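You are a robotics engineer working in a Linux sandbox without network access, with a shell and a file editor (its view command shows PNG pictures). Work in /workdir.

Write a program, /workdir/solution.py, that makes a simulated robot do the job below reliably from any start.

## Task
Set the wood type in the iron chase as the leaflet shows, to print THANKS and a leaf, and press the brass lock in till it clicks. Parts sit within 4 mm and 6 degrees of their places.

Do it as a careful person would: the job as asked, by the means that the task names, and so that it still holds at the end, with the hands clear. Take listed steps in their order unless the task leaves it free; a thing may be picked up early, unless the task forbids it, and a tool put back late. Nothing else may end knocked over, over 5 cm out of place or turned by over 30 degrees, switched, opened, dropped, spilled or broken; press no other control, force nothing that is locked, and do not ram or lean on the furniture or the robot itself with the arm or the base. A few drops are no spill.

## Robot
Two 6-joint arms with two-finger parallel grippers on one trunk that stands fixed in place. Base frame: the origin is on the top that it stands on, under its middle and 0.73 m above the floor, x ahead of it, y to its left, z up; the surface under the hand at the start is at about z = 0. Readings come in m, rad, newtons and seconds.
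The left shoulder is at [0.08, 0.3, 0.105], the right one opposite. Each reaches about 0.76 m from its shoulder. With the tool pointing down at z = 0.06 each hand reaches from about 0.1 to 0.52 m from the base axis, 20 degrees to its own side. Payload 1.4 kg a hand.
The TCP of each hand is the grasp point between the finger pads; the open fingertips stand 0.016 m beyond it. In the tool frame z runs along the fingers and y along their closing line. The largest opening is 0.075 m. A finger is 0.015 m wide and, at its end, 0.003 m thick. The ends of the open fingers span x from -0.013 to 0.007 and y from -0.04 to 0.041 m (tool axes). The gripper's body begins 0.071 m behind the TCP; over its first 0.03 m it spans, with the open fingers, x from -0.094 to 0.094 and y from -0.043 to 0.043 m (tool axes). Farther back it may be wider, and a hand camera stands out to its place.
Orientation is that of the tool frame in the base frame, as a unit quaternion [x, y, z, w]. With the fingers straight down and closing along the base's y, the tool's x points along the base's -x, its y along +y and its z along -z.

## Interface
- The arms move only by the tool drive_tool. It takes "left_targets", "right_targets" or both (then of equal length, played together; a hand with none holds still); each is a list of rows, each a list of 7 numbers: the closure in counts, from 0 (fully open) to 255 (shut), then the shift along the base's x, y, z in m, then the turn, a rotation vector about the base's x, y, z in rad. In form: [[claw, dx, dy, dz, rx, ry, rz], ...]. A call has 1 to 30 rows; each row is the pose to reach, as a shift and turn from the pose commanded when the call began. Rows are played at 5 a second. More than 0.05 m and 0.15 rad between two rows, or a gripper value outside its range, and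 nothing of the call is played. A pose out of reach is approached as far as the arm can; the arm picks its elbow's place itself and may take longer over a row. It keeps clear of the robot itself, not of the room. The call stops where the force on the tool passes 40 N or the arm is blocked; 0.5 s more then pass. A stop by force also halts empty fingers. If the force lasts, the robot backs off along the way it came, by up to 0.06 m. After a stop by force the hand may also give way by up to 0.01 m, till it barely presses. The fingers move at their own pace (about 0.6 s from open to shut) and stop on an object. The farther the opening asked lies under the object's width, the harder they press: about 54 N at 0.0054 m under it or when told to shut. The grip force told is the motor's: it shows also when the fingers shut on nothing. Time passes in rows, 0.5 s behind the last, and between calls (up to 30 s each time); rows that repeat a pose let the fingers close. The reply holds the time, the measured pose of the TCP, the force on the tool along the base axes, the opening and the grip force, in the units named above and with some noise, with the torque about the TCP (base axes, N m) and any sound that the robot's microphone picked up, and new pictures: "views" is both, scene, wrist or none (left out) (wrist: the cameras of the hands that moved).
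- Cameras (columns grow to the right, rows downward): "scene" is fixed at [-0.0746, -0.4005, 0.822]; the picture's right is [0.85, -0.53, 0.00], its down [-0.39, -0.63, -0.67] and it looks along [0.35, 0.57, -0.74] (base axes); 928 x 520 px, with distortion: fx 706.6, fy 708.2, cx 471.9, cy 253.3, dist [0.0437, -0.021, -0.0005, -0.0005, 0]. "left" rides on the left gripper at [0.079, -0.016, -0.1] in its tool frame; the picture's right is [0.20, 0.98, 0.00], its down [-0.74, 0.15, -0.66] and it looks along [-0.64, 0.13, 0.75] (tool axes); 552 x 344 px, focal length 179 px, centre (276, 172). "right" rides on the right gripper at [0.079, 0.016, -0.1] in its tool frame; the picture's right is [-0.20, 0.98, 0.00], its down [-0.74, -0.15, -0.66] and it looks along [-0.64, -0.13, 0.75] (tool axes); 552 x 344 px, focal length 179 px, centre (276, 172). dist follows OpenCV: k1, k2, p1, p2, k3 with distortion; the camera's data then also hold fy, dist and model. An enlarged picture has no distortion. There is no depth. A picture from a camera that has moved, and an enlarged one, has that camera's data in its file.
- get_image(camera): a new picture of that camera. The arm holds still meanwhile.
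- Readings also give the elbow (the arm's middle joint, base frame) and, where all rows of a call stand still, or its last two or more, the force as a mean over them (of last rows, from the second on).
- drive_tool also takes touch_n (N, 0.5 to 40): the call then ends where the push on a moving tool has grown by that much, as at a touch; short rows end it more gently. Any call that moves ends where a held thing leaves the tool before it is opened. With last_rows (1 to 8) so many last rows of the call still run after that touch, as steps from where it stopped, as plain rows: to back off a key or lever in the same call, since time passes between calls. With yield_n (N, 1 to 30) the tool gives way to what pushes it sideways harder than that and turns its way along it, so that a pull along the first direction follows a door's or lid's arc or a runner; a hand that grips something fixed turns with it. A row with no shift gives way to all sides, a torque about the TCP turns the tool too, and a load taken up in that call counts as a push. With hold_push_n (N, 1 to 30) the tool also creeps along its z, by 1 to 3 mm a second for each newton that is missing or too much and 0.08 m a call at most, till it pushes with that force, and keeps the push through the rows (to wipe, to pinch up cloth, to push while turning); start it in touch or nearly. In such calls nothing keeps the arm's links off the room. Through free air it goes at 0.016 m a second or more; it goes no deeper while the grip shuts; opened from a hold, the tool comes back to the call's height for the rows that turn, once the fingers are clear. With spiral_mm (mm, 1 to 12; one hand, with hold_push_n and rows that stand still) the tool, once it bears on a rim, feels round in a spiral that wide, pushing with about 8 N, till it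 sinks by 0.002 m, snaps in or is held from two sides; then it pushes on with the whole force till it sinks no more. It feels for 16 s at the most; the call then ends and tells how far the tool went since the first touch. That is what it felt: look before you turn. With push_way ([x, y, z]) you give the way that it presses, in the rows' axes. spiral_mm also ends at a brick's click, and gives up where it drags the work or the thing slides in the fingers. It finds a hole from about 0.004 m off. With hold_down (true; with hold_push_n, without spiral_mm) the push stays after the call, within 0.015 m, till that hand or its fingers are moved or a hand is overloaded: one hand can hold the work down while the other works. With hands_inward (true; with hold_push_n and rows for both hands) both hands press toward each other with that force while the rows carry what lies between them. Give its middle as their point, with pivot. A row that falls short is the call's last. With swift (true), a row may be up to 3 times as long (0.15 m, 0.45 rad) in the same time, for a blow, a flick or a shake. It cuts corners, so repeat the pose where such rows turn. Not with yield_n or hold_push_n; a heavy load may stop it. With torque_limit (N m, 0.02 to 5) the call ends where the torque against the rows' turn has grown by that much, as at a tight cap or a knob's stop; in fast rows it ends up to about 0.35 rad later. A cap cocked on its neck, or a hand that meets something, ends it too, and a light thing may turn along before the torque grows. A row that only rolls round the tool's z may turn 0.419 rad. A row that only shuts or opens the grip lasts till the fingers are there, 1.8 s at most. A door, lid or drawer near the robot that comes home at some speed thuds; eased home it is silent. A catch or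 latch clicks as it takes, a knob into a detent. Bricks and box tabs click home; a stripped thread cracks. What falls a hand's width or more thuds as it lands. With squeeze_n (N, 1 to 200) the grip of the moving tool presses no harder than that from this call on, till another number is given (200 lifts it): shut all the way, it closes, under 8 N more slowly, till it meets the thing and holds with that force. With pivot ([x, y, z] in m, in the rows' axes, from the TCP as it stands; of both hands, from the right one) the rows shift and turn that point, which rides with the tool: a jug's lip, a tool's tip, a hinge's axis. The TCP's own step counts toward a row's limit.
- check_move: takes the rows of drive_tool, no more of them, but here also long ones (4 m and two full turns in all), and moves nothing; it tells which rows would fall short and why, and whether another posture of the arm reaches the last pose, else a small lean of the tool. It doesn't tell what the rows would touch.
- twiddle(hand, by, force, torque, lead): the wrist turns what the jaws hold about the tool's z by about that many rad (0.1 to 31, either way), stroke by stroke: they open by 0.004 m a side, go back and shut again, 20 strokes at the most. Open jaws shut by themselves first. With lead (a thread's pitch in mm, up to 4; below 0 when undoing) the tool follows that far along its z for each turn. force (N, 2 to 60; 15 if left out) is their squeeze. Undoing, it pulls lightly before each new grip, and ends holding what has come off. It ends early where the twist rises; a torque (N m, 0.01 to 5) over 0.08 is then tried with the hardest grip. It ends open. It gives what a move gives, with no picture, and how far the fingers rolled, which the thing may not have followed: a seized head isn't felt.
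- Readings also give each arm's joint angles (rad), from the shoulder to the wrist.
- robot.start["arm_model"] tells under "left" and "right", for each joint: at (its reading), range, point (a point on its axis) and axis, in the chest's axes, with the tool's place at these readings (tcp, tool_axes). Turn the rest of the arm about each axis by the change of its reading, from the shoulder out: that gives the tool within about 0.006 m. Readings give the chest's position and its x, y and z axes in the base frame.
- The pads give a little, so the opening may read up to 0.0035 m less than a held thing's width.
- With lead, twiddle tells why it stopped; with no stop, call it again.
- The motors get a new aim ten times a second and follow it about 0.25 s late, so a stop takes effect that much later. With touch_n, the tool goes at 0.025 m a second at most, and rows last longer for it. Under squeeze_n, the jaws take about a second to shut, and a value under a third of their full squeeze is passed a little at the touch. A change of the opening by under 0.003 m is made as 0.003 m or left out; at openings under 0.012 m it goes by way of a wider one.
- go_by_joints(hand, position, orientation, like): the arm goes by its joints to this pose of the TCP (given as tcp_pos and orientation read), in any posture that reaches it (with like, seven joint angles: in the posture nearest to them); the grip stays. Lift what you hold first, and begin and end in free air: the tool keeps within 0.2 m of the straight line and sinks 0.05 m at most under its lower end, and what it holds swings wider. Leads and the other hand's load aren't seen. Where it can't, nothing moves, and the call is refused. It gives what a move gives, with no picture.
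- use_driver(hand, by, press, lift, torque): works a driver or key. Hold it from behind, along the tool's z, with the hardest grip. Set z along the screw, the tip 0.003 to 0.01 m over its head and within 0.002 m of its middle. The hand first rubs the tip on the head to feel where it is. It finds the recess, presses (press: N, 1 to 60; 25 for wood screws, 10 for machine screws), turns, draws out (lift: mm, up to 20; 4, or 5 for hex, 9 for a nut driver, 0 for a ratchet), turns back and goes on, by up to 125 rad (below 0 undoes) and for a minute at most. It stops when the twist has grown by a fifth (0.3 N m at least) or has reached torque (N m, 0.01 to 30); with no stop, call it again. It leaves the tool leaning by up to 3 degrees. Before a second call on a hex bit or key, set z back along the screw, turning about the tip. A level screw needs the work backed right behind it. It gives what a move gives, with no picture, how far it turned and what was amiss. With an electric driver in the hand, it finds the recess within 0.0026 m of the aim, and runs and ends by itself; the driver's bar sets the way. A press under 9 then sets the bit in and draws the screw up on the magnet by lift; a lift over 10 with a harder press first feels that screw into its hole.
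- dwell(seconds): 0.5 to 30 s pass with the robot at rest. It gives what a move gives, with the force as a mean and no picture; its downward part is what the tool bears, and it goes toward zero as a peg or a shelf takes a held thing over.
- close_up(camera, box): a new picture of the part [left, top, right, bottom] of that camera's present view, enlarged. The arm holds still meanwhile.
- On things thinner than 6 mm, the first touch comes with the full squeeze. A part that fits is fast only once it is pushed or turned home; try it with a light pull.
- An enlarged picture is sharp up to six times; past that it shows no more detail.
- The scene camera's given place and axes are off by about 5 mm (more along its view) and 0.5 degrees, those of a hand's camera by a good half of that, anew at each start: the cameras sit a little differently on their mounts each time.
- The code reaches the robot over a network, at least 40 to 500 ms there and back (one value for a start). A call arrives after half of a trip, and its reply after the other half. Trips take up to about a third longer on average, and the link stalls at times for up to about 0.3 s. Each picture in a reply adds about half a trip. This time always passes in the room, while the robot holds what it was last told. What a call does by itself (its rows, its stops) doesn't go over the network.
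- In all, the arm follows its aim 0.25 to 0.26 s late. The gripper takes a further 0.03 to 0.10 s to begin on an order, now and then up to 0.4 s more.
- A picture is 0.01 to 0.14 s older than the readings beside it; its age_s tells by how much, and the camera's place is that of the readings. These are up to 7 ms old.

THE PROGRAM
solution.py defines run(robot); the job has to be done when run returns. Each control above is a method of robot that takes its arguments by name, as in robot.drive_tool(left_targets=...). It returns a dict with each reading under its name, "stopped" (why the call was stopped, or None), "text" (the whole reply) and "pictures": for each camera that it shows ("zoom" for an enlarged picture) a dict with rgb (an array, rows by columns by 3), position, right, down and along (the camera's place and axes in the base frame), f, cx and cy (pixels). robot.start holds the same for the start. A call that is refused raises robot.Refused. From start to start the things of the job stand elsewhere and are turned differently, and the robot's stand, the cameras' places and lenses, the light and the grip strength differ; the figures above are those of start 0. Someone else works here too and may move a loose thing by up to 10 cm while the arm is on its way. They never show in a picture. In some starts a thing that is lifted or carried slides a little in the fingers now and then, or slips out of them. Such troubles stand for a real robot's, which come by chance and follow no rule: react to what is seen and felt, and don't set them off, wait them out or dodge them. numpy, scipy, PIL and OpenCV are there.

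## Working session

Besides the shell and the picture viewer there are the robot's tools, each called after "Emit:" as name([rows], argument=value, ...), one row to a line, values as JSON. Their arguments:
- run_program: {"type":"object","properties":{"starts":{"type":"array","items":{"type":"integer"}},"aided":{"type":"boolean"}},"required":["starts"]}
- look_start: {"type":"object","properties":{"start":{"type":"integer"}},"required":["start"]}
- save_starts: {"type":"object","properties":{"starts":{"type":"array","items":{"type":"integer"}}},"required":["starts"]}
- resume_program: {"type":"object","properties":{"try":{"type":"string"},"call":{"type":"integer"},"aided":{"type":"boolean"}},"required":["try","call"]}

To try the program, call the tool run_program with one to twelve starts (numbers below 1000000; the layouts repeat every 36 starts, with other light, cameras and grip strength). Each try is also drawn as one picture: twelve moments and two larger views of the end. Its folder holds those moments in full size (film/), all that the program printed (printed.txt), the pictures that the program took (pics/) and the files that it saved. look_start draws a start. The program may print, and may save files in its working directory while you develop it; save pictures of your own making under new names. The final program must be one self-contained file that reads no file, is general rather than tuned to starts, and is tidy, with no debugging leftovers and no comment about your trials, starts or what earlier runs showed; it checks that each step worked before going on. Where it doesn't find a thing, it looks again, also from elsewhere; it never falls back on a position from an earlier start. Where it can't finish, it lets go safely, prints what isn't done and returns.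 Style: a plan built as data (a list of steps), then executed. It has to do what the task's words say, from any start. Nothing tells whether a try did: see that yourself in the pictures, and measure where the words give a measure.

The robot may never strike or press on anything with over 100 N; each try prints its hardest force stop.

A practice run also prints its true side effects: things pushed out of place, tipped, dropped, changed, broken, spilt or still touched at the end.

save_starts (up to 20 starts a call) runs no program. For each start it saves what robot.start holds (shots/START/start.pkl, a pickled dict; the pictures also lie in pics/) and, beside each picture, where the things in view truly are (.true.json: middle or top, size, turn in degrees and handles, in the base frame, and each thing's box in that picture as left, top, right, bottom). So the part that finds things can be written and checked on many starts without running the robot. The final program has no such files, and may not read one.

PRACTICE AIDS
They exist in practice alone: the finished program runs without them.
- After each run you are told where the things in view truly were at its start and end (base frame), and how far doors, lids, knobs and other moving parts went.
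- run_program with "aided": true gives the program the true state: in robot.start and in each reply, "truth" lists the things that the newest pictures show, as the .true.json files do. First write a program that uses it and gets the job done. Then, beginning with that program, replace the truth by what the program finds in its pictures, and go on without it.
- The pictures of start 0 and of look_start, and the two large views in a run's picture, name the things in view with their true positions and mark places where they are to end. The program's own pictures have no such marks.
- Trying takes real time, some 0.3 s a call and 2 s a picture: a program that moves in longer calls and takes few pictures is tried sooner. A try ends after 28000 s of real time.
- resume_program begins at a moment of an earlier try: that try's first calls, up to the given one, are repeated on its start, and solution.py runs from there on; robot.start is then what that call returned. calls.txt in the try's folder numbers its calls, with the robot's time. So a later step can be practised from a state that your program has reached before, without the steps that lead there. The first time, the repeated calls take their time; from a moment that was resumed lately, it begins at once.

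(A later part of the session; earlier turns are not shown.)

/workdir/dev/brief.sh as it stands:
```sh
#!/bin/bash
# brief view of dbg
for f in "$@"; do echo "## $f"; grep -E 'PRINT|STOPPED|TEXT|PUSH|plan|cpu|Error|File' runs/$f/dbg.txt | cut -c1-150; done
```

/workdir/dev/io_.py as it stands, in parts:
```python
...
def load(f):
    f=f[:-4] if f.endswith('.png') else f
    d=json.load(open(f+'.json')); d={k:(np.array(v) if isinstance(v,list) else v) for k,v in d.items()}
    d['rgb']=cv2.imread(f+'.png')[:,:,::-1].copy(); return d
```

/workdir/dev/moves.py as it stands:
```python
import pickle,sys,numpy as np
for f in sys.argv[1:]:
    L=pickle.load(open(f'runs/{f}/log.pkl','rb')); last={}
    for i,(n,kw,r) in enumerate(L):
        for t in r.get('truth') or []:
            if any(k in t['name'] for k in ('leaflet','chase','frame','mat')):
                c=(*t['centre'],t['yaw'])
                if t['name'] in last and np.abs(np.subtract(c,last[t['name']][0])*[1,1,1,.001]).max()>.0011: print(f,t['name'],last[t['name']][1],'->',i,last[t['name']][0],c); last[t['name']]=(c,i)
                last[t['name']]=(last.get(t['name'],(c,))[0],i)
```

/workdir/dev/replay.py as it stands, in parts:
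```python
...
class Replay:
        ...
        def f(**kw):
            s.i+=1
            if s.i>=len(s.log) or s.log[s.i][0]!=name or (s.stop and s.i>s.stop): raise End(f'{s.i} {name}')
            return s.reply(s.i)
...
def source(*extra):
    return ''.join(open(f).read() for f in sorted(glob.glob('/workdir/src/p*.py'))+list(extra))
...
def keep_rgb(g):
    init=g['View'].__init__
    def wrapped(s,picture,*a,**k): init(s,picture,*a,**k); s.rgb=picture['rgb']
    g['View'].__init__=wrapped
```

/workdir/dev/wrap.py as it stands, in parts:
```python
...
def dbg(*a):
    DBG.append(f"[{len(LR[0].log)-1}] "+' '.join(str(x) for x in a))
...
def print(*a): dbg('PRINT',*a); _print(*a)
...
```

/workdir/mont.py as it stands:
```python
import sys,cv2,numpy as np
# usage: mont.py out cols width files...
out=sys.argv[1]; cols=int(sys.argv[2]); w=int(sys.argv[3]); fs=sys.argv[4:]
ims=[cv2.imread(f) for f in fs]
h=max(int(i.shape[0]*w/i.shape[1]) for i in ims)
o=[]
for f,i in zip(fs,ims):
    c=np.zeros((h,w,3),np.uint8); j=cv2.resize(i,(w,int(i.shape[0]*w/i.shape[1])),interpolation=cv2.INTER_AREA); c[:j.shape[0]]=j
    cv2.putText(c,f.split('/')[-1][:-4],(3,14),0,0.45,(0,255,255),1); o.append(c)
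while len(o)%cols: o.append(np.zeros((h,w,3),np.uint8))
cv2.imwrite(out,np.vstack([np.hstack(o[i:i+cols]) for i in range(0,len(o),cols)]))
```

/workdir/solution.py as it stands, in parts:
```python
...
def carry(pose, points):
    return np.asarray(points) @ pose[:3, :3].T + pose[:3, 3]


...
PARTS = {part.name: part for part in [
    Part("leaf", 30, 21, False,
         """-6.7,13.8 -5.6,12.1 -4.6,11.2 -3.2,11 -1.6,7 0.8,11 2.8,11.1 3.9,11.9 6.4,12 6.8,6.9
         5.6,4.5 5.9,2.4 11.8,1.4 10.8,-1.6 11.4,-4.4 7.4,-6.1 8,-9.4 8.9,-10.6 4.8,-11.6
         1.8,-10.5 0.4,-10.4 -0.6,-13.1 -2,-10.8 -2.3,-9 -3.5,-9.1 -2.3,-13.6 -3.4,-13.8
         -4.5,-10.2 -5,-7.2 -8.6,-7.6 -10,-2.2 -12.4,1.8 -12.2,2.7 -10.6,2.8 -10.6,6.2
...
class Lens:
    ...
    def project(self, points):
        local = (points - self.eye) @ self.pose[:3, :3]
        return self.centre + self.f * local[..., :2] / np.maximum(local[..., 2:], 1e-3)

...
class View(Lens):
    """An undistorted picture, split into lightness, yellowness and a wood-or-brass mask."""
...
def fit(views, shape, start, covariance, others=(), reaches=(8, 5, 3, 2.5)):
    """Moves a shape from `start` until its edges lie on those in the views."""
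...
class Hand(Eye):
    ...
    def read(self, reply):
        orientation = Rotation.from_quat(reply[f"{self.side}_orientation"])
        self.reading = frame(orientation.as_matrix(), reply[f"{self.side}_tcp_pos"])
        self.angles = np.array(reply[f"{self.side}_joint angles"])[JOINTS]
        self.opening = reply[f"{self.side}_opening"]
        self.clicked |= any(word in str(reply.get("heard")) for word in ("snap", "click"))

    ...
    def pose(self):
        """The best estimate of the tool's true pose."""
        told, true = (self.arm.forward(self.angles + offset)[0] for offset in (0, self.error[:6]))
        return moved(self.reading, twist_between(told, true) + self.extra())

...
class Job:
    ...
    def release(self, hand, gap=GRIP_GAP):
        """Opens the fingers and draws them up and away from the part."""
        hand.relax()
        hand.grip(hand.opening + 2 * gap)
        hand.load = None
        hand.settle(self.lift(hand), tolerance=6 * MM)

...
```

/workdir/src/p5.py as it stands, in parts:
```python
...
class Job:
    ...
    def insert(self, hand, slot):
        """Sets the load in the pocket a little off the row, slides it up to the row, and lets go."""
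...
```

```bash
cd /workdir; python3 dev/moves.py 014_start{7,8,9,10,11,12} | head; echo; awk '/===== leaf/{exit} {print}' runs/014_start12/dbg.txt | cut -c1-170;  awk '/===== lock/{p=1} p' runs/014_start12/dbg.txt | head -14| cut -c1-170; echo; awk '/===== leaf/{exit} {print}' runs/014_start10/dbg.txt | cut -c1-170;  awk '/===== T/{p=1} p' runs/014_start10/dbg.txt | head -40| cut -c1-190
```

```text
014_start12 thanks type leaflet 312 -> 313 (0.545, 0.246, 0.133, -79.0) (0.62, 0.336, 0.133, -87.0)
014_start12 thanks type leaflet 313 -> 314 (0.62, 0.336, 0.133, -87.0) (0.63, 0.353, 0.133, -88.0)
014_start12 thanks type leaflet 315 -> 316 (0.63, 0.353, 0.133, -88.0) (0.633, 0.353, 0.133, -89.0)
014_start12 thanks type leaflet 320 -> 321 (0.633, 0.353, 0.133, -89.0) (0.635, 0.353, 0.133, -89.0)
014_start12 thanks type leaflet 325 -> 326 (0.635, 0.353, 0.133, -89.0) (0.654, 0.311, 0.133, -90.0)

[5] study scene reg False chase None leaflet None walls [] {}
[8] study left reg True chase (347,209,0 -90d t0) leaflet None walls [np.float64(0.579)] {1: 0.25}
[10] study left reg True chase (347,209,0 -90d t0) leaflet None walls [np.float64(0.579)] {1: 0.25}
[13] study left reg True chase (347,209,0 -90d t0) leaflet None walls [np.float64(0.579)] {1: 0.25}
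[15] study left reg True chase (347,209,0 -90d t0) leaflet None walls [np.float64(0.579)] {1: 0.25}
[18] study right reg False chase (347,209,0 -90d t0) leaflet None walls [np.float64(0.579)] {1: 0.25}
[20] study right reg False chase (347,209,0 -90d t0) leaflet None walls [np.float64(0.579)] {1: 0.25}
[23] study right reg False chase (347,209,0 -90d t0) leaflet None walls [np.float64(0.579)] {1: 0.25}
[25] study right reg False chase (347,209,0 -90d t0) leaflet None walls [np.float64(0.579)] {1: 0.25}
[27] study right reg False chase (347,209,0 -90d t0) leaflet None walls [np.float64(0.579)] {1: 0.25}
[31] study left reg True chase (347,209,0 -90d t0) leaflet None walls [np.float64(0.579)] {1: 0.25}
[32] register left ch:1.00/965 err [-0.1 -0.1 -0.1 -2.0 -0.8 -0.2] [-1.7  0.6] cal True
[33] study left reg True chase (347,209,0 -90d t0) leaflet None walls [np.float64(0.579)] {1: 0.25}
[34]   id left {T0.80 S0.60} T:1.00/130 -> T 0.90 (354,378,-4 -67d t0) TRUE t [345 376  12] -67d t0
[35]   id left {K0.82 S0.68} K:1.00/185 S:0.58/104 -> K 0.91 (258,422,-4 -41d t0) TRUE k [251 418  12] -41d t0
[36]   id left {A0.82 K0.60} A:0.99/184 -> A 0.91 (355,-7,-3 34d t0) TRUE a [346  -2  12] 34d t0
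[37]   id left {S0.44 N0.44} S:0.24/41 N:0.23/41 K:0.32/50 -> None at [608.0 136.0] TRUE thanks type leaflet [545 246 133] -79d t0
[38]   id left {lock0.82 T0.66} lock:0.48/75 -> lock 0.65 (592,220,-0 91d t0) TRUE thanks type leaflet [545 246 133] -79d t0
[39]   id left {T0.53 A0.51} T:0.36/73 A:0.34/65 H:0.31/55 -> None at [592.0 330.0] TRUE thanks type leaflet [545 246 133] -79d t0
[40]   id left {S0.37 K0.37} S:0.34/57 K:0.30/57 A:0.24/48 -> None at [576.0 138.0] TRUE thanks type leaflet [545 246 133] -79d t0
[41]   id left {leaf0.80 A0.62} leaf:0.99/202 -> leaf 0.89 (264,103,-1 106d t0) TRUE leaf [258 105  12] 106d t0
[42]   id left {N0.82 H0.73} N:1.00/223 H:0.83/161 -> N 0.91 (236,211,-1 143d t0) TRUE n [230 212  12] -37d t0
[43]   id left {N0.19 K0.18} -> None at [ 504.0 -192.0] TRUE leaf pane [ 345 -135   10] 91d t0
[44] study scene reg False chase (347,209,0 -90d t0) leaflet None walls [np.float64(0.579)] {1: 0.25}
[46] study left reg True chase (347,209,0 -90d t0) leaflet None walls [np.float64(0.579)] {1: 0.25}
[47]   id left {lock0.85 T0.71} lock:0.57/87 T:0.54/80 -> lock 0.71 (532,410,8 105d t1) TRUE thanks type leaflet [545 246 133] -79d t0
[48]   id left {T0.55 K0.50} T:0.60/76 K:0.60/86 S:0.57/83 -> T 0.57 (647,235,-10 -104d t2) TRUE thanks type leaflet [545 246 133] -79d t0
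[48]   id left {S0.53 T0.50} S:0.18/15 T:0.25/16 A:0.29/35 -> None at [602.0 232.0] TRUE thanks type leaflet [545 246 133] -79d t0
[48]   id left {leaf0.51 T0.50} leaf:0.37/72 T:0.26/40 K:0.33/61 -> None at [606.0 298.0] TRUE thanks type leaflet [545 246 133] -79d t0
[49]   id left {S0.35 T0.28} S:1.00/75 -> S 0.68 (203,145,-0 47d t0) TRUE s [196 147  12] -133d t0
[50]   id left {S0.39 K0.39} S:0.25/17 K:0.28/26 N:0.20/30 -> None at [648.0 -24.0] TRUE leaf pane [ 480 -207   10] 35d t0
[51]   id left {K0.28 H0.27} -> None at [148.0 434.0] TRUE h [132 438  12] 180d t0
[53] study left reg True chase (347,209,0 -90d t0) leaflet None walls [np.float64(0.579)] {1: 0.25}
[54]   id left {S0.56 N0.51} S:0.30/51 N:0.31/59 T:0.32/55 -> None at [ 466.0 -196.0] TRUE leaf pane [ 480 -207   10] 35d t0
[55]   id left {lock0.83 T0.64} lock:0.52/65 -> lock 0.67 (588,212,5 87d t1) TRUE thanks type leaflet [545 246 133] -79d t0
[56]   id left {K0.53 T0.52} K:0.73/138 T:0.96/143 S:0.70/127 -> T 0.74 (130,14,7 -2d t1) TRUE lock [124  10  11] -2d t0
[57]   id left {leaf0.49 K0.48} leaf:0.31/58 K:0.14/23 A:0.15/29 -> None at [592.0 324.0] TRUE thanks type leaflet [545 246 133] -79d t0
[58]   id left {T0.32 lock0.32} T:0.00/0 lock:0.00/0 -> None at [ 446.0 -260.0] TRUE leaf pane [ 480 -207   10] 35d t0
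[59]   id left {T0.43 S0.43} T:0.35/50 S:0.28/43 K:0.34/50 -> None at [628.0 336.0] TRUE thanks type leaflet [545 246 133] -79d t0
[60]   id left {S0.63 N0.47} S:0.98/183 -> S 0.81 (202,147,-2 46d t1) TRUE s [196 147  12] -133d t0
[61] study scene reg False chase (347,209,0 -90d t0) leaflet None walls [np.float64(0.579)] {1: 0.25}
[64] study left reg True chase (347,209,0 -90d t0) leaflet None walls [np.float64(0.579)] {1: 0.25}
[65]   id left {lock0.86 T0.71} lock:0.69/70 -> lock 0.78 (566,409,-2 98d t4) TRUE thanks type leaflet [545 246 133] -79d t0
[66]   id left {lock0.79 T0.44} lock:0.64/67 -> lock 0.72 (519,399,12 102d t2) TRUE thanks type leaflet [545 246 133] -79d t0
[67]   id left {H0.79 N0.66} H:1.00/193 N:0.90/213 -> H 0.89 (138,439,-2 -0d t0) TRUE h [132 438  12] 180d t0
[68]   id left {S0.57 A0.51} S:0.37/41 A:0.43/49 leaf:0.42/56 -> None at [588.0 302.0] TRUE thanks type leaflet [545 246 133] -79d t0
[69]   id left {S0.19 K0.14} -> None at [628.0 312.0] TRUE thanks type leaflet [545 246 133] -79d t0
[312] ===== lock
[312] plan lock (564,408,0 98d t0) left q3 p-30 g8 e1.2 via (425,284,0 0d t0)
[318]   id left {lock-0.54} -> None at [563.7 408.4] TRUE thanks type leaflet [634 353 133] -89d t0
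[318] PRINT lock: the lock is no longer at (0.564, 0.408, 0.000)
[320] plan lock (538,405,0 102d t0) left q3 p-15 g8 e1.0 via (425,284,0 0d t0)
[323]   id left {lock-0.40} -> None at [537.8 404.7] TRUE thanks type leaflet [635 353 133] -89d t0
[323] PRINT lock: the lock is no longer at (0.538, 0.405, 0.000)
[325] plan lock (597,212,0 87d t0) left q3 p-30 g8 e1.2 via (425,209,0 0d t0)
[328] PRINT lock: something holds the left hand back
[330] plan lock (597,212,0 87d t0) left q3 p-30 g8 e1.2 via (425,209,0 0d t0)
[334] PRINT lock: something holds the left hand back
[336] plan lock (597,212,0 87d t0) left q3 p-30 g8 e1.2 via (425,209,0 0d t0)
[340] PRINT lock: something holds the left hand back
[342] plan lock (597,212,0 87d t0) left q3 p-30 g8 e1.2 via (425,209,0 0d t0)

[5] study scene reg True chase (290,506,0 -90d t0) leaflet (451,462,0 12d t0) walls [np.float64(0.874)] {'leaflet': 0.49, 1: 0.58}
[7] study left reg True chase (290,506,0 -90d t0) leaflet (451,462,0 12d t0) walls [np.float64(0.874)] {'leaflet': 0.49, 1: 0.58}
[8] register left ch:0.99/947 err [ 0.5  0.2  0.3  0.3 -0.5 -1.7] [ 0.1 -1.6] cal True
[9] study left reg True chase (290,506,0 -90d t0) leaflet (451,462,0 12d t0) walls [np.float64(0.874)] {'leaflet': 0.49, 1: 0.58}
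[10]   id left {A0.85 K0.73} A:1.00/185 K:0.71/107 T:0.53/78 -> A 0.93 (328,218,-3 -111d t0) TRUE a [326 229  12] -111d t0
[11]   id left {N0.71 H0.65} N:1.00/208 H:0.85/143 -> N 0.86 (311,345,-1 19d t0) TRUE n [311 350  12] 19d t0
[12]   id left {S0.73 T0.56} S:0.99/185 -> S 0.86 (369,481,-2 114d t0) TRUE s [367 486  12] 115d t0
[13]   id left {T0.80 S0.62} T:1.00/153 -> T 0.90 (170,620,-3 141d t0) TRUE t [169 622  12] 142d t0
[14]   id left {S0.51 K0.50} S:0.10/13 K:0.17/16 T:0.17/13 -> None at [436.0 104.0] TRUE a [326 229  12] -111d t0
[15]   id left {K0.77 S0.52} K:1.00/200 -> K 0.88 (218,447,-1 -155d t0) TRUE k [218 451  12] -155d t0
[16] study scene reg True chase (290,506,0 -90d t0) leaflet (451,462,0 12d t0) walls [np.float64(0.874)] {'leaflet': 0.49, 1: 0.58}
[17]   id scene {K0.56 N0.53} K:0.16/28 N:0.17/40 H:0.16/31 -> None at [176.0 156.0] TRUE leaf pane [187 159  10] 89d t0
[18]   id scene {H0.86 N0.78} H:1.00/136 N:0.75/129 -> H 0.93 (371,631,-6 136d t0) TRUE h [366 635  12] -44d t0
[19]   id scene {leaf0.81 A0.63} leaf:0.97/201 -> leaf 0.89 (63,647,-5 7d t0) TRUE leaf [ 61 650  12] 7d t0
[20]   id scene {lock0.45 K0.44} lock:0.26/39 K:0.14/24 leaf:0.24/50 -> None at [282.0  18.0] TRUE large silicone mat [310 -90   1] -90d t0
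[20]   id scene {lock0.41 K0.41} lock:0.31/47 K:0.24/41 T:0.23/34 -> None at [328.0  20.0] TRUE large silicone mat [310 -90   1] -90d t0
[21]   id scene {lock0.30 T0.20} lock:0.37/56 -> None at [190.0  20.0] TRUE leaf pane [187 159  10] 89d t0
[23] study left reg True chase (290,506,0 -90d t0) leaflet (451,462,0 12d t0) walls [np.float64(0.874)] {'leaflet': 0.49, 1: 0.58}
[24]   id left {K0.62 leaf0.55} K:0.15/25 leaf:0.07/15 N:0.10/20 -> None at [304.0  96.0] TRUE a [326 229  12] -111d t0
[25]   id left {K0.48 T0.44} K:0.19/27 T:0.11/16 lock:0.05/7 -> None at [310.0  26.0] TRUE large silicone mat [310 -90   1] -90d t0
[26]   id left {N0.41 S0.38} N:0.16/31 S:0.10/18 leaf:0.17/33 -> None at [430.0  92.0] TRUE leaf pane [429 172  10] 134d t0
[27]   id left {lock0.62 T0.38} lock:0.27/41 -> None at [356.0  24.0] TRUE large silicone mat [310 -90   1] -90d t0
[28]   id left {lock0.63 T0.48} lock:0.37/56 -> None at [400.0  24.0] TRUE large silicone mat [310 -90   1] -90d t0
[29]   id left {K0.33 N0.30} K:0.25/48 -> None at [394.0  92.0] TRUE leaf pane [429 172  10] 134d t0
[31] study left reg True chase (290,506,0 -90d t0) leaflet (451,462,0 12d t0) walls [np.float64(0.874)] {'leaflet': 0.49, 1: 0.58}
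[32]   id left {K0.56 leaf0.48} K:0.31/52 leaf:0.14/29 N:0.12/32 -> None at [300.0  94.0] TRUE leaf pane [430  93  10] 35d t0
[33]   id left {K0.47 lock0.43} K:0.28/46 lock:0.23/26 T:0.19/26 -> None at [308.0  26.0] TRUE large silicone mat [310 -90   1] -90d t0
[34]   id left {lock0.42 T0.25} lock:0.21/32 -> None at [206.0  20.0] TRUE large silicone mat [310 -90   1] -90d t0
[35]   id left {K0.34 lock0.32} K:0.35/65 lock:0.41/63 H:0.33/63 -> None at [176.0 156.0] TRUE a [326 229  12] -111d t0
[36]   id left {lock0.65 K0.53} lock:0.37/56 K:0.08/14 T:0.29/38 -> lock 0.51 (398,16,1 0d t0) TRUE leaf pane [430  93  10] 35d t0
[37]   id left {lock0.57 T0.37} lock:0.33/42 -> None at [354.0  22.0] TRUE leaf pane [430  93  10] 35d t0
[38]   id left {S0.31 K0.27} S:0.15/27 -> None at [426.0  92.0] TRUE leaf pane [430  93  10] 35d t0
[39]   id left {K0.28 N0.26} -> None at [390.0  92.0] TRUE leaf pane [430  93  10] 35d t0
[262] ===== T
[262] plan T (170,618,0 141d t0) left q2 p0 g8 e0.0 via None
[266]   id left {T0.84 lock0.49} T:1.00/151 -> T 0.92 (170,622,1 141d t0) TRUE t [169 622  12] 142d t0
[268]   id left {T0.86 lock0.51} T:1.00/150 -> T 0.93 (171,622,-0 141d t0) TRUE t [169 622  12] 142d t0
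[274]   watch T:0.98/147 (171,621,50 141d t1) held [-0.0 -1.0  0.3 -1.1  0.2 23.4] lag [ 1.1 -0.3  2.1]
[278]   watch ch:1.00/372 H:1.00/5 A:1.00/59 ch:0.99/174 H:0.70/7 A:1.00/35 inch [-0.7 -0.1  0.4 62.7 -1.0 54.1] held [-0.0 -1.0  0.3 -1.1  0.2 23.4] lag [0.0 0.0 0.0]
[280]   watch ch:0.97/154 H:1.00/2 A:1.00/13 inch [ 0.2  0.3 -0.0 65.0  0.3 42.5] held [-0.0 -1.0  0.3 -1.1  0.2 23.4] lag [-0.4 -0.0 -1.4]
[282]   watch ch:1.00/158 H:1.00/8 A:1.00/4 inch [ 0.2  0.5 -0.0 65.4 -0.1 35.0] held [-0.0 -1.0  0.3 -1.1  0.2 23.4] lag [-0.2  0.4 -2.5]
[284]   watch ch:0.98/152 H:1.00/13 A:1.00/2 inch [ 0.3  0.5 -0.0 65.8 -0.6 29.9] held [-0.0 -1.0  0.3 -1.0  0.3 23.3] lag [ 0.2  0.6 -2.2]
[286]   watch ch:0.95/146 H:1.00/15 A:1.00/1 inch [ 0.3  0.5 -0.1 66.0  0.3 27.5] held [-0.0 -1.0  0.3 -1.0  0.3 23.3] lag [-0.2  0.7 -1.7]
[288]   watch ch:0.98/134 H:1.00/27 A:1.00/1 inch [ 0.3  0.5 -0.1 65.9  0.4 18.2] held [-0.0 -1.0  0.3 -1.0  0.3 23.3] lag [-0.6  0.8 -1.9]
[291]   watch ch:0.98/121 H:1.00/11 A:1.00/9 inch [-0.1 -0.9 -0.3 59.7 -0.2 16.6] held [-0.0 -1.0  0.3 -1.0  0.3 23.3] lag [ 0.6  8.4 -1.6]
[294]   watch ch:0.98/118 H:1.00/14 A:1.00/9 inch [ 0.0 -1.1 -0.4 61.0 -0.5 15.9] held [-0.0 -1.0  0.3 -1.0  0.3 23.3] lag [-0.3  2.3 -7.6]
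[299]   check ch:1.00/438 ch:0.89/177 H:1.00/65 T:1.00/46 H [ 0.8  0.3  0.2 -0.1  0.4  0.6] T [ 0.3  0.1  0.0 -4.3 -0.2  1.9]TRUE t [290 445  24] -90d t0
[299] ===== lock
[299] plan lock (399,15,0 0d t0) left q0 p-15 g8 e0.3 via None
[303]   id left {lock0.56} lock:0.38/58 -> None at [399.3  14.5] TRUE large silicone mat [310 -90   1] -90d t0
[303] PRINT lock: the lock is no longer at (0.399, 0.015, 0.000)
[306] study left reg True chase (290,506,0 -90d t0) leaflet (451,462,0 12d t0) walls [np.float64(0.874)] {'leaflet': 0.49, 1: 0.58}
[307]   id left {lock0.58} lock:0.37/57 -> None at [400.0   2.0] TRUE large silicone mat [310 -90   1] -90d t0
[308]   id left {lock0.19} -> None at [316.0  80.0] TRUE large silicone mat [310 -90   1] -90d t0
[309]   id left {lock0.45} lock:0.22/33 -> None at [342.0  10.0] TRUE large silicone mat [310 -90   1] -90d t0
[310]   id left {lock-0.13} -> None at [392.0  74.0] TRUE large silicone mat [310 -90   1] -90d t0
[311]   id left {lock-0.02} -> None at [424.0  74.0] TRUE large silicone mat [310 -90   1] -90d t0
[312] study scene reg True chase (290,506,0 -90d t0) leaflet (451,462,0 12d t0) walls [np.float64(0.874)] {'leaflet': 0.49, 1: 0.59}
[313]   id scene {lock-0.00} -> None at [436.0  90.0] TRUE large silicone mat [310 -90   1] -90d t0
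[314]   id scene {lock0.39} lock:0.39/60 -> None at [278.0  14.0] TRUE large silicone mat [310 -90   1] -90d t0
[315]   id scene {lock0.07} -> None at [400.0  90.0] TRUE large silicone mat [310 -90   1] -90d t0
[316]   id scene {lock0.32} lock:0.36/55 -> None at [186.0  18.0] TRUE large silicone mat [310 -90   1] -90d t0
[317]   id scene {lock-0.17} -> None at [324.0 100.0] TRUE large silicone mat [310 -90   1] -90d t0
[318]   id scene {lock0.06} -> None at [416.0  26.0] TRUE large silicone mat [310 -90   1] -90d t0
[320] study left reg True chase (290,506,0 -90d t0) leaflet (451,462,0 12d t0) walls [np.float64(0.874)] {'leaflet': 0.49, 1: 0.59}
[321]   id left {lock0.33} lock:0.09/14 -> None at [304.0  98.0] TRUE leaf pane [429 172  10] 134d t0
[322]   id left {lock0.41} lock:0.10/12 -> None at [308.0  30.0] TRUE large silicone mat [310 -90   1] -90d t0
[323]   id left {lock0.63} lock:0.36/55 -> None at [400.0  26.0] TRUE large silicone mat [310 -90   1] -90d t0
[324]   id left {lock-0.01} -> None at [428.0  96.0] TRUE leaf pane [429 172  10] 134d t0
[325]   id left {lock0.03} -> None at [392.0  96.0] TRUE leaf pane [429 172  10] 134d t0
[327] study left reg True chase (290,506,0 -90d t0) leaflet (451,462,0 12d t0) walls [np.float64(0.874)] {'leaflet': 0.49, 1: 0.59}
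[328]   id left {lock0.35} lock:0.17/25 -> None at [300.0  94.0] TRUE leaf pane [430  93  10] 35d t0
[329]   id left {lock0.51} lock:0.47/72 -> None at [176.0 156.0] TRUE leaf pane [430  93  10] 35d t0
```

View /workdir/runs/014_start10/film.png

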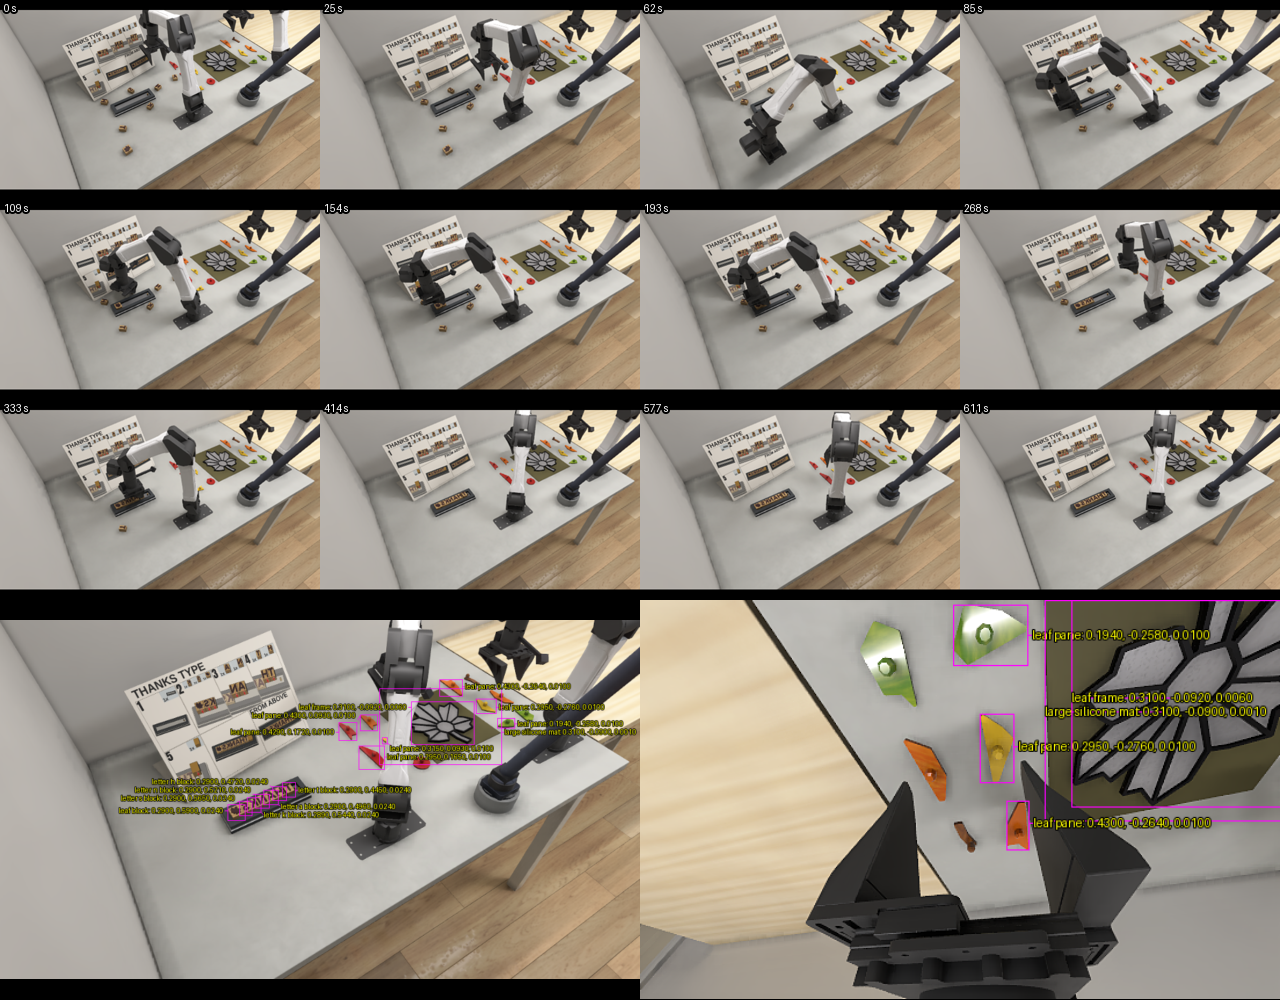

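```bash
cd /workdir; python3 - <<'E'
import pickle,sys
sys.path.insert(0,'dev')
from replay import *
L=pickle.load(open('runs/014_start10/log.pkl','rb'))
print([(i,t['centre'],t['yaw']) for i,(n,kw,r) in enumerate(L) for t in r.get('truth') or [] if 'lock' in t['name']][:6])
R=Replay('runs/014_start12'); print(' '.join(R.files[i,'zoom'] for i in (5,8,10,15,31,46)),file=open('/tmp/f','w'))
E
python3 mont.py m.png 3 520 $(cat /tmp/f)
```

```text
[(0, [0.061, 0.65, 0.012], 7.0), (0, [0.367, 0.486, 0.012], 115.0), (0, [0.218, 0.451, 0.012], -155.0), (0, [0.311, 0.35, 0.012], 19.0), (0, [0.326, 0.229, 0.012], -111.0), (0, [0.366, 0.635, 0.012], -44.0)]
```

View /workdir/m.png

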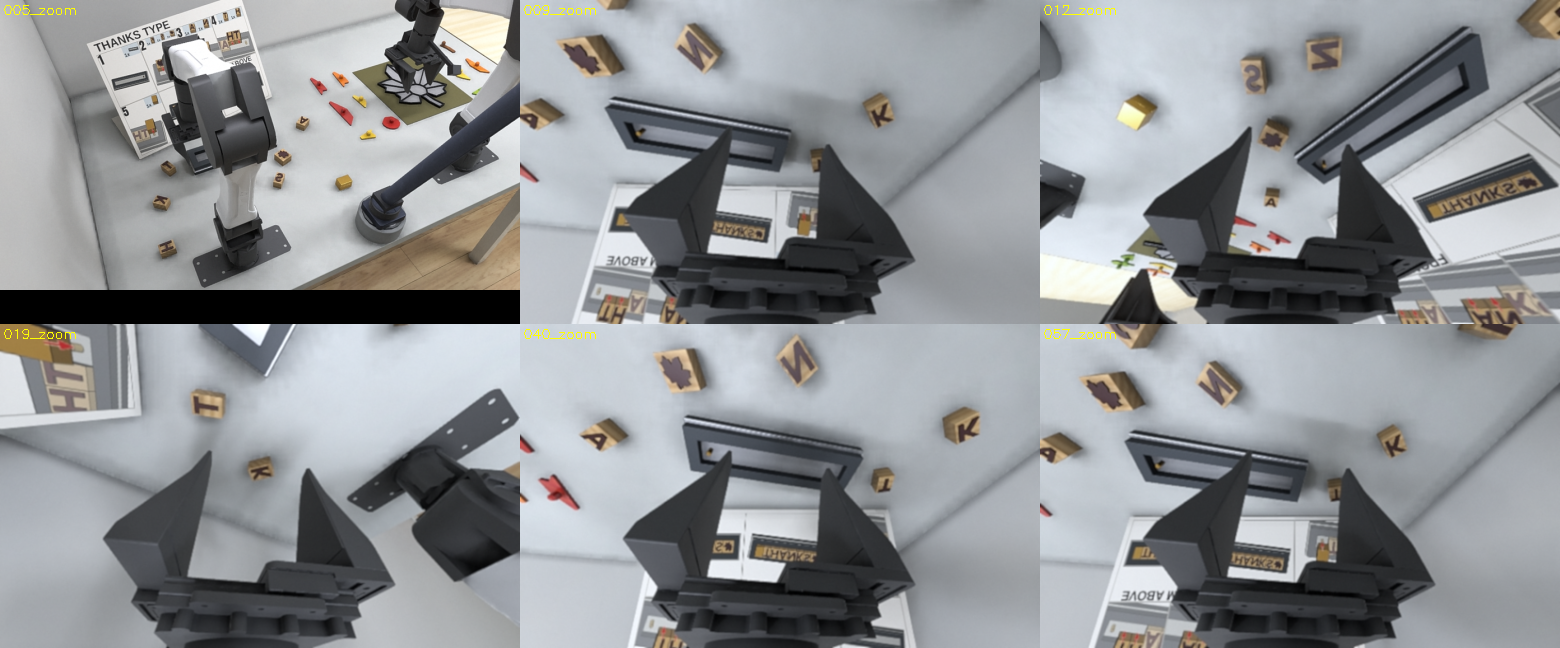

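```bash
cd /workdir; python3 - <<'E'
import pickle,sys,re,glob
sys.path.insert(0,'dev')
from replay import *
L=pickle.load(open('runs/014_start10/log.pkl','rb'))
print([(i,t['centre'],t['yaw']) for i,(n,kw,r) in enumerate(L) for t in r.get('truth') or [] if 'brass' in t['name']][:6])
fs=[]
for d in sorted(glob.glob('runs/01[34]_*')):
    R=Replay(d); n=0
    for l in open(d+'/dbg.txt'):
        m=re.match(r'\[(\d+)\]   id (\w+) (.*)TRUE lock',l)
        if m and n<2 and 'None' not in l and 'lock' in l[:60] or (m and d.endswith('12')): fs.append(R.files[int(m[1]),'zoom']); n+=1; print(d[5:],l[:90].strip())
print(' '.join(fs),file=open('/tmp/f','w'))
E
python3 mont.py m.png 6 260 $(cat /tmp/f)
```

```text
[]
013_start1 [10]   id left {lock0.83 K0.66} lock:1.00/118 -> lock 0.92 (388,211,-4 6d t1) TRUE lock [3
013_start1 [304]   id left {lock0.83} lock:1.00/154 -> lock 0.91 (384,211,-4 7d t1) TRUE lock [379 20
013_start2 [10]   id left {lock0.91 T0.68} lock:1.00/152 -> lock 0.95 (275,434,-4 29d t0) TRUE lock [
013_start2 [312]   id left {lock0.86} lock:1.00/168 -> lock 0.93 (271,429,-1 29d t1) TRUE lock [273 4
013_start3 [11]   id left {lock0.94 T0.69} lock:1.00/152 -> lock 0.97 (403,73,-2 16d t0) TRUE lock [3
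013_start3 [297]   id left {lock0.90} lock:1.00/164 -> lock 0.95 (401,75,-0 16d t0) TRUE lock [399  8
013_start4 [10]   id left {lock0.93 T0.68} lock:1.00/152 -> lock 0.97 (275,381,-4 124d t0) TRUE lock
013_start4 [305]   id left {lock0.84} lock:1.00/157 -> lock 0.92 (273,375,-5 124d t1) TRUE lock [281
013_start5 [12]   id left {lock0.89 T0.67} lock:0.99/151 -> lock 0.94 (265,232,-3 116d t0) TRUE lock
013_start5 [301]   id left {lock0.86} lock:1.00/196 -> lock 0.93 (263,230,-2 116d t0) TRUE lock [266
013_start6 [11]   id left {lock0.92 T0.76} lock:1.00/183 -> lock 0.96 (446,-73,-2 49d t0) TRUE lock [
013_start6 [285]   id right {lock0.85} lock:1.00/167 -> lock 0.92 (443,-72,-3 49d t0) TRUE lock [435
014_start11 [11]   id left {lock0.73 T0.63} lock:0.40/50 T:0.58/66 -> T 0.61 (352,301,0 -47d t0) TRUE
014_start11 [25]   id left {lock0.90 T0.67} lock:1.00/152 -> lock 0.95 (354,297,-4 43d t1) TRUE lock [
014_start12 [56]   id left {K0.53 T0.52} K:0.73/138 T:0.96/143 S:0.70/127 -> T 0.74 (130,14,7 -2d t1)
014_start7 [30]   id left {lock0.92 T0.72} lock:1.00/152 -> lock 0.96 (182,-204,-6 106d t1) TRUE lock
014_start7 [313]   id right {lock0.85} lock:0.99/153 -> lock 0.92 (186,-201,-1 105d t2) TRUE lock [ 1
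014_start8 [20]   id scene {lock0.90 T0.70} lock:1.00/152 -> lock 0.95 (407,88,-6 102d t0) TRUE lock
014_start8 [287]   id left {lock0.91} lock:1.00/152 -> lock 0.96 (403,83,0 102d t0) TRUE lock [390  8
014_start9 [23]   id left {lock0.91 K0.66} lock:1.00/154 -> lock 0.96 (382,321,-1 16d t1) TRUE lock [
014_start9 [334]   id left {lock0.85} lock:1.00/152 -> lock 0.92 (377,315,-1 16d t1) TRUE lock [383 3
```

View /workdir/m.png

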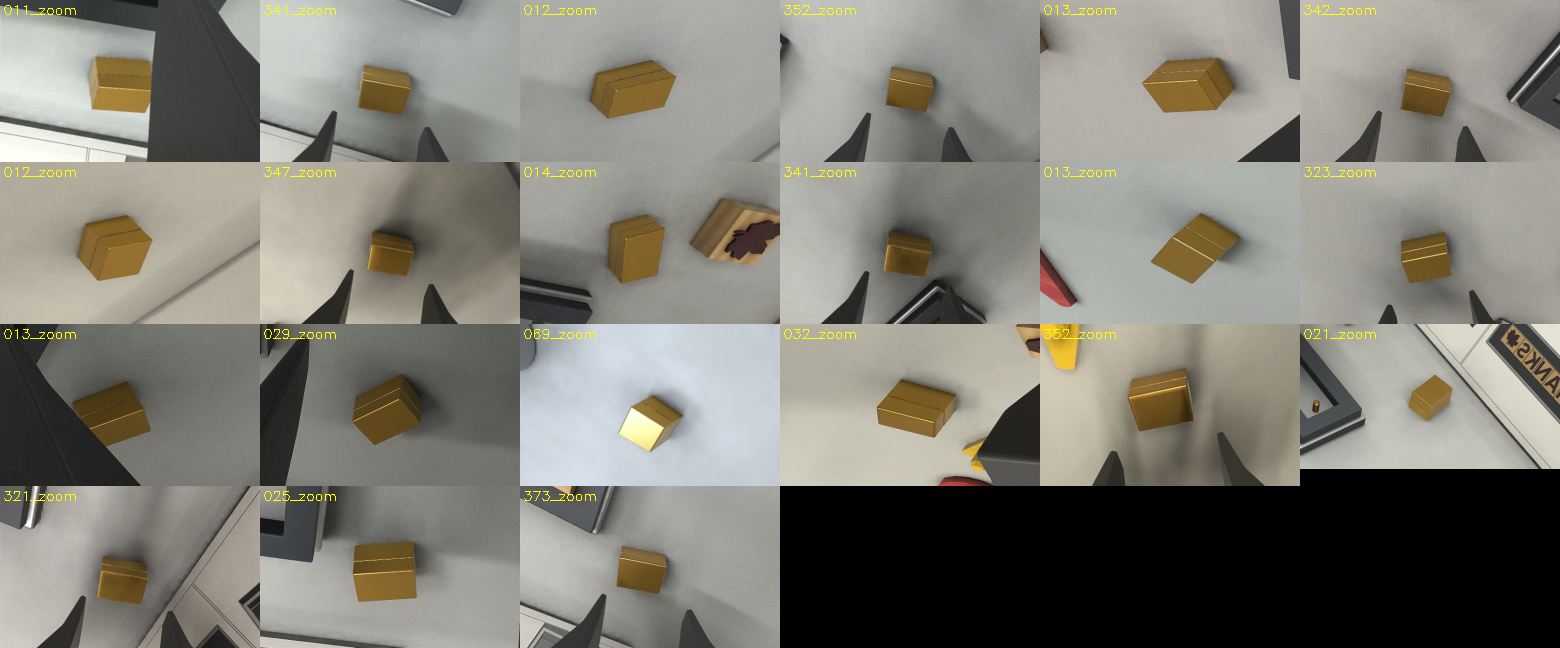

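```bash
cd /workdir
cat > dev/t10.py <<'E'
import sys,pickle; sys.path.insert(0,'dev')
from replay import *
from multiprocessing import Pool
def one(folder):
    g={'OFFLINE':True}; exec(open(f'{folder}/solution.py').read(),g); keep_rgb(g); g['_print']=lambda *a:None
    init=g['View'].__init__
    def w(s,picture,pose,gains): init(s,picture,pose,gains); s.gains=gains; s.picture=picture
    g['View'].__init__=w
    out=[]; f=g['Job'].identify
    def ident(j,eye,view,spot,reach=12):
        r=f(j,eye,view,spot,reach)
        out.append(dict(run=folder,call=len(g['LR'][0].log)-1,eye=getattr(eye,'side','scene'),picture=view.picture,pose=view.pose.copy(),gains=view.gains,clear=view.clear.astype(np.uint8),spot=spot,reach=reach,name=r and r.part.name,found=r and r.pose.copy(),support=r and r.fit.support,true=g['true_at'](r.pose if r else g['shift'](*spot))))
        return r
    g['Job'].identify=ident
    try: g['run'](Replay(folder))
    except End: pass
    return out
if __name__=='__main__':
    with Pool(6) as p: o=sum(p.map(one,sorted(glob.glob('runs/01[34]_*'))),[])
    pickle.dump(o,open('/tmp/ids.pkl','wb')); print(len(o))
E
nproc; free -g | head -2; OMP_NUM_THREADS=1 python3 dev/t10.py
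cat > dev/t11.py <<'E'
import sys,pickle; sys.path.insert(0,'dev')
from replay import *
g={}; exec(source(),g); globals().update(g)
st={True:[],False:[]}
for o in pickle.load(open('/tmp/ids.pkl','rb')):
    if not o['name'] or o['support']<.9: continue
    v=View(o['picture'],o['pose'],o['gains']); part=PARTS[o['name']]
    m=np.zeros(v.light.shape,np.uint8); cv2.fillConvexPoly(m,cv2.convexHull(np.int32(v.project(carry(o['found'],part.corners*.9)))),1)
    k=(m>0)&(v.wood>.9)&(o['clear']>0); s=(o['picture']['rgb']*o['gains'])[k]
    st['TRUE lock' in o['true']].append((np.median((s[:,1]-s[:,2])/s[:,1]),np.median((s[:,1]-s[:,2])/(s[:,0]-s[:,1]+1)),o['run'][5:],o['eye']))
for k,x in st.items():
    for c in (0,1): print(k,len(x),np.round(np.percentile([e[c] for e in x],[0,2,10,50,90,98,100]),2))
E
python3 dev/t11.py
```

```text
2
               total        used        free      shared  buff/cache   available
Mem:               3           0           3           0           0           3
574
True 31 [0.53 0.53 0.54 0.57 0.59 0.63 0.63]
True 31 [1.73 1.74 1.75 1.8  1.84 1.89 1.92]
False 285 [nan nan nan nan nan nan nan]
False 285 [1.09 1.12 1.17 1.23 1.29 1.32 1.35]/workdir/dev/t11.py:10: RuntimeWarning: invalid value encountered in divide
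  st['TRUE lock' in o['true']].append((np.median((s[:,1]-s[:,2])/s[:,1]),np.median((s[:,1]-s[:,2])/(s[:,0]-s[:,1]+1)),o['run'][5:],o['eye']))
```

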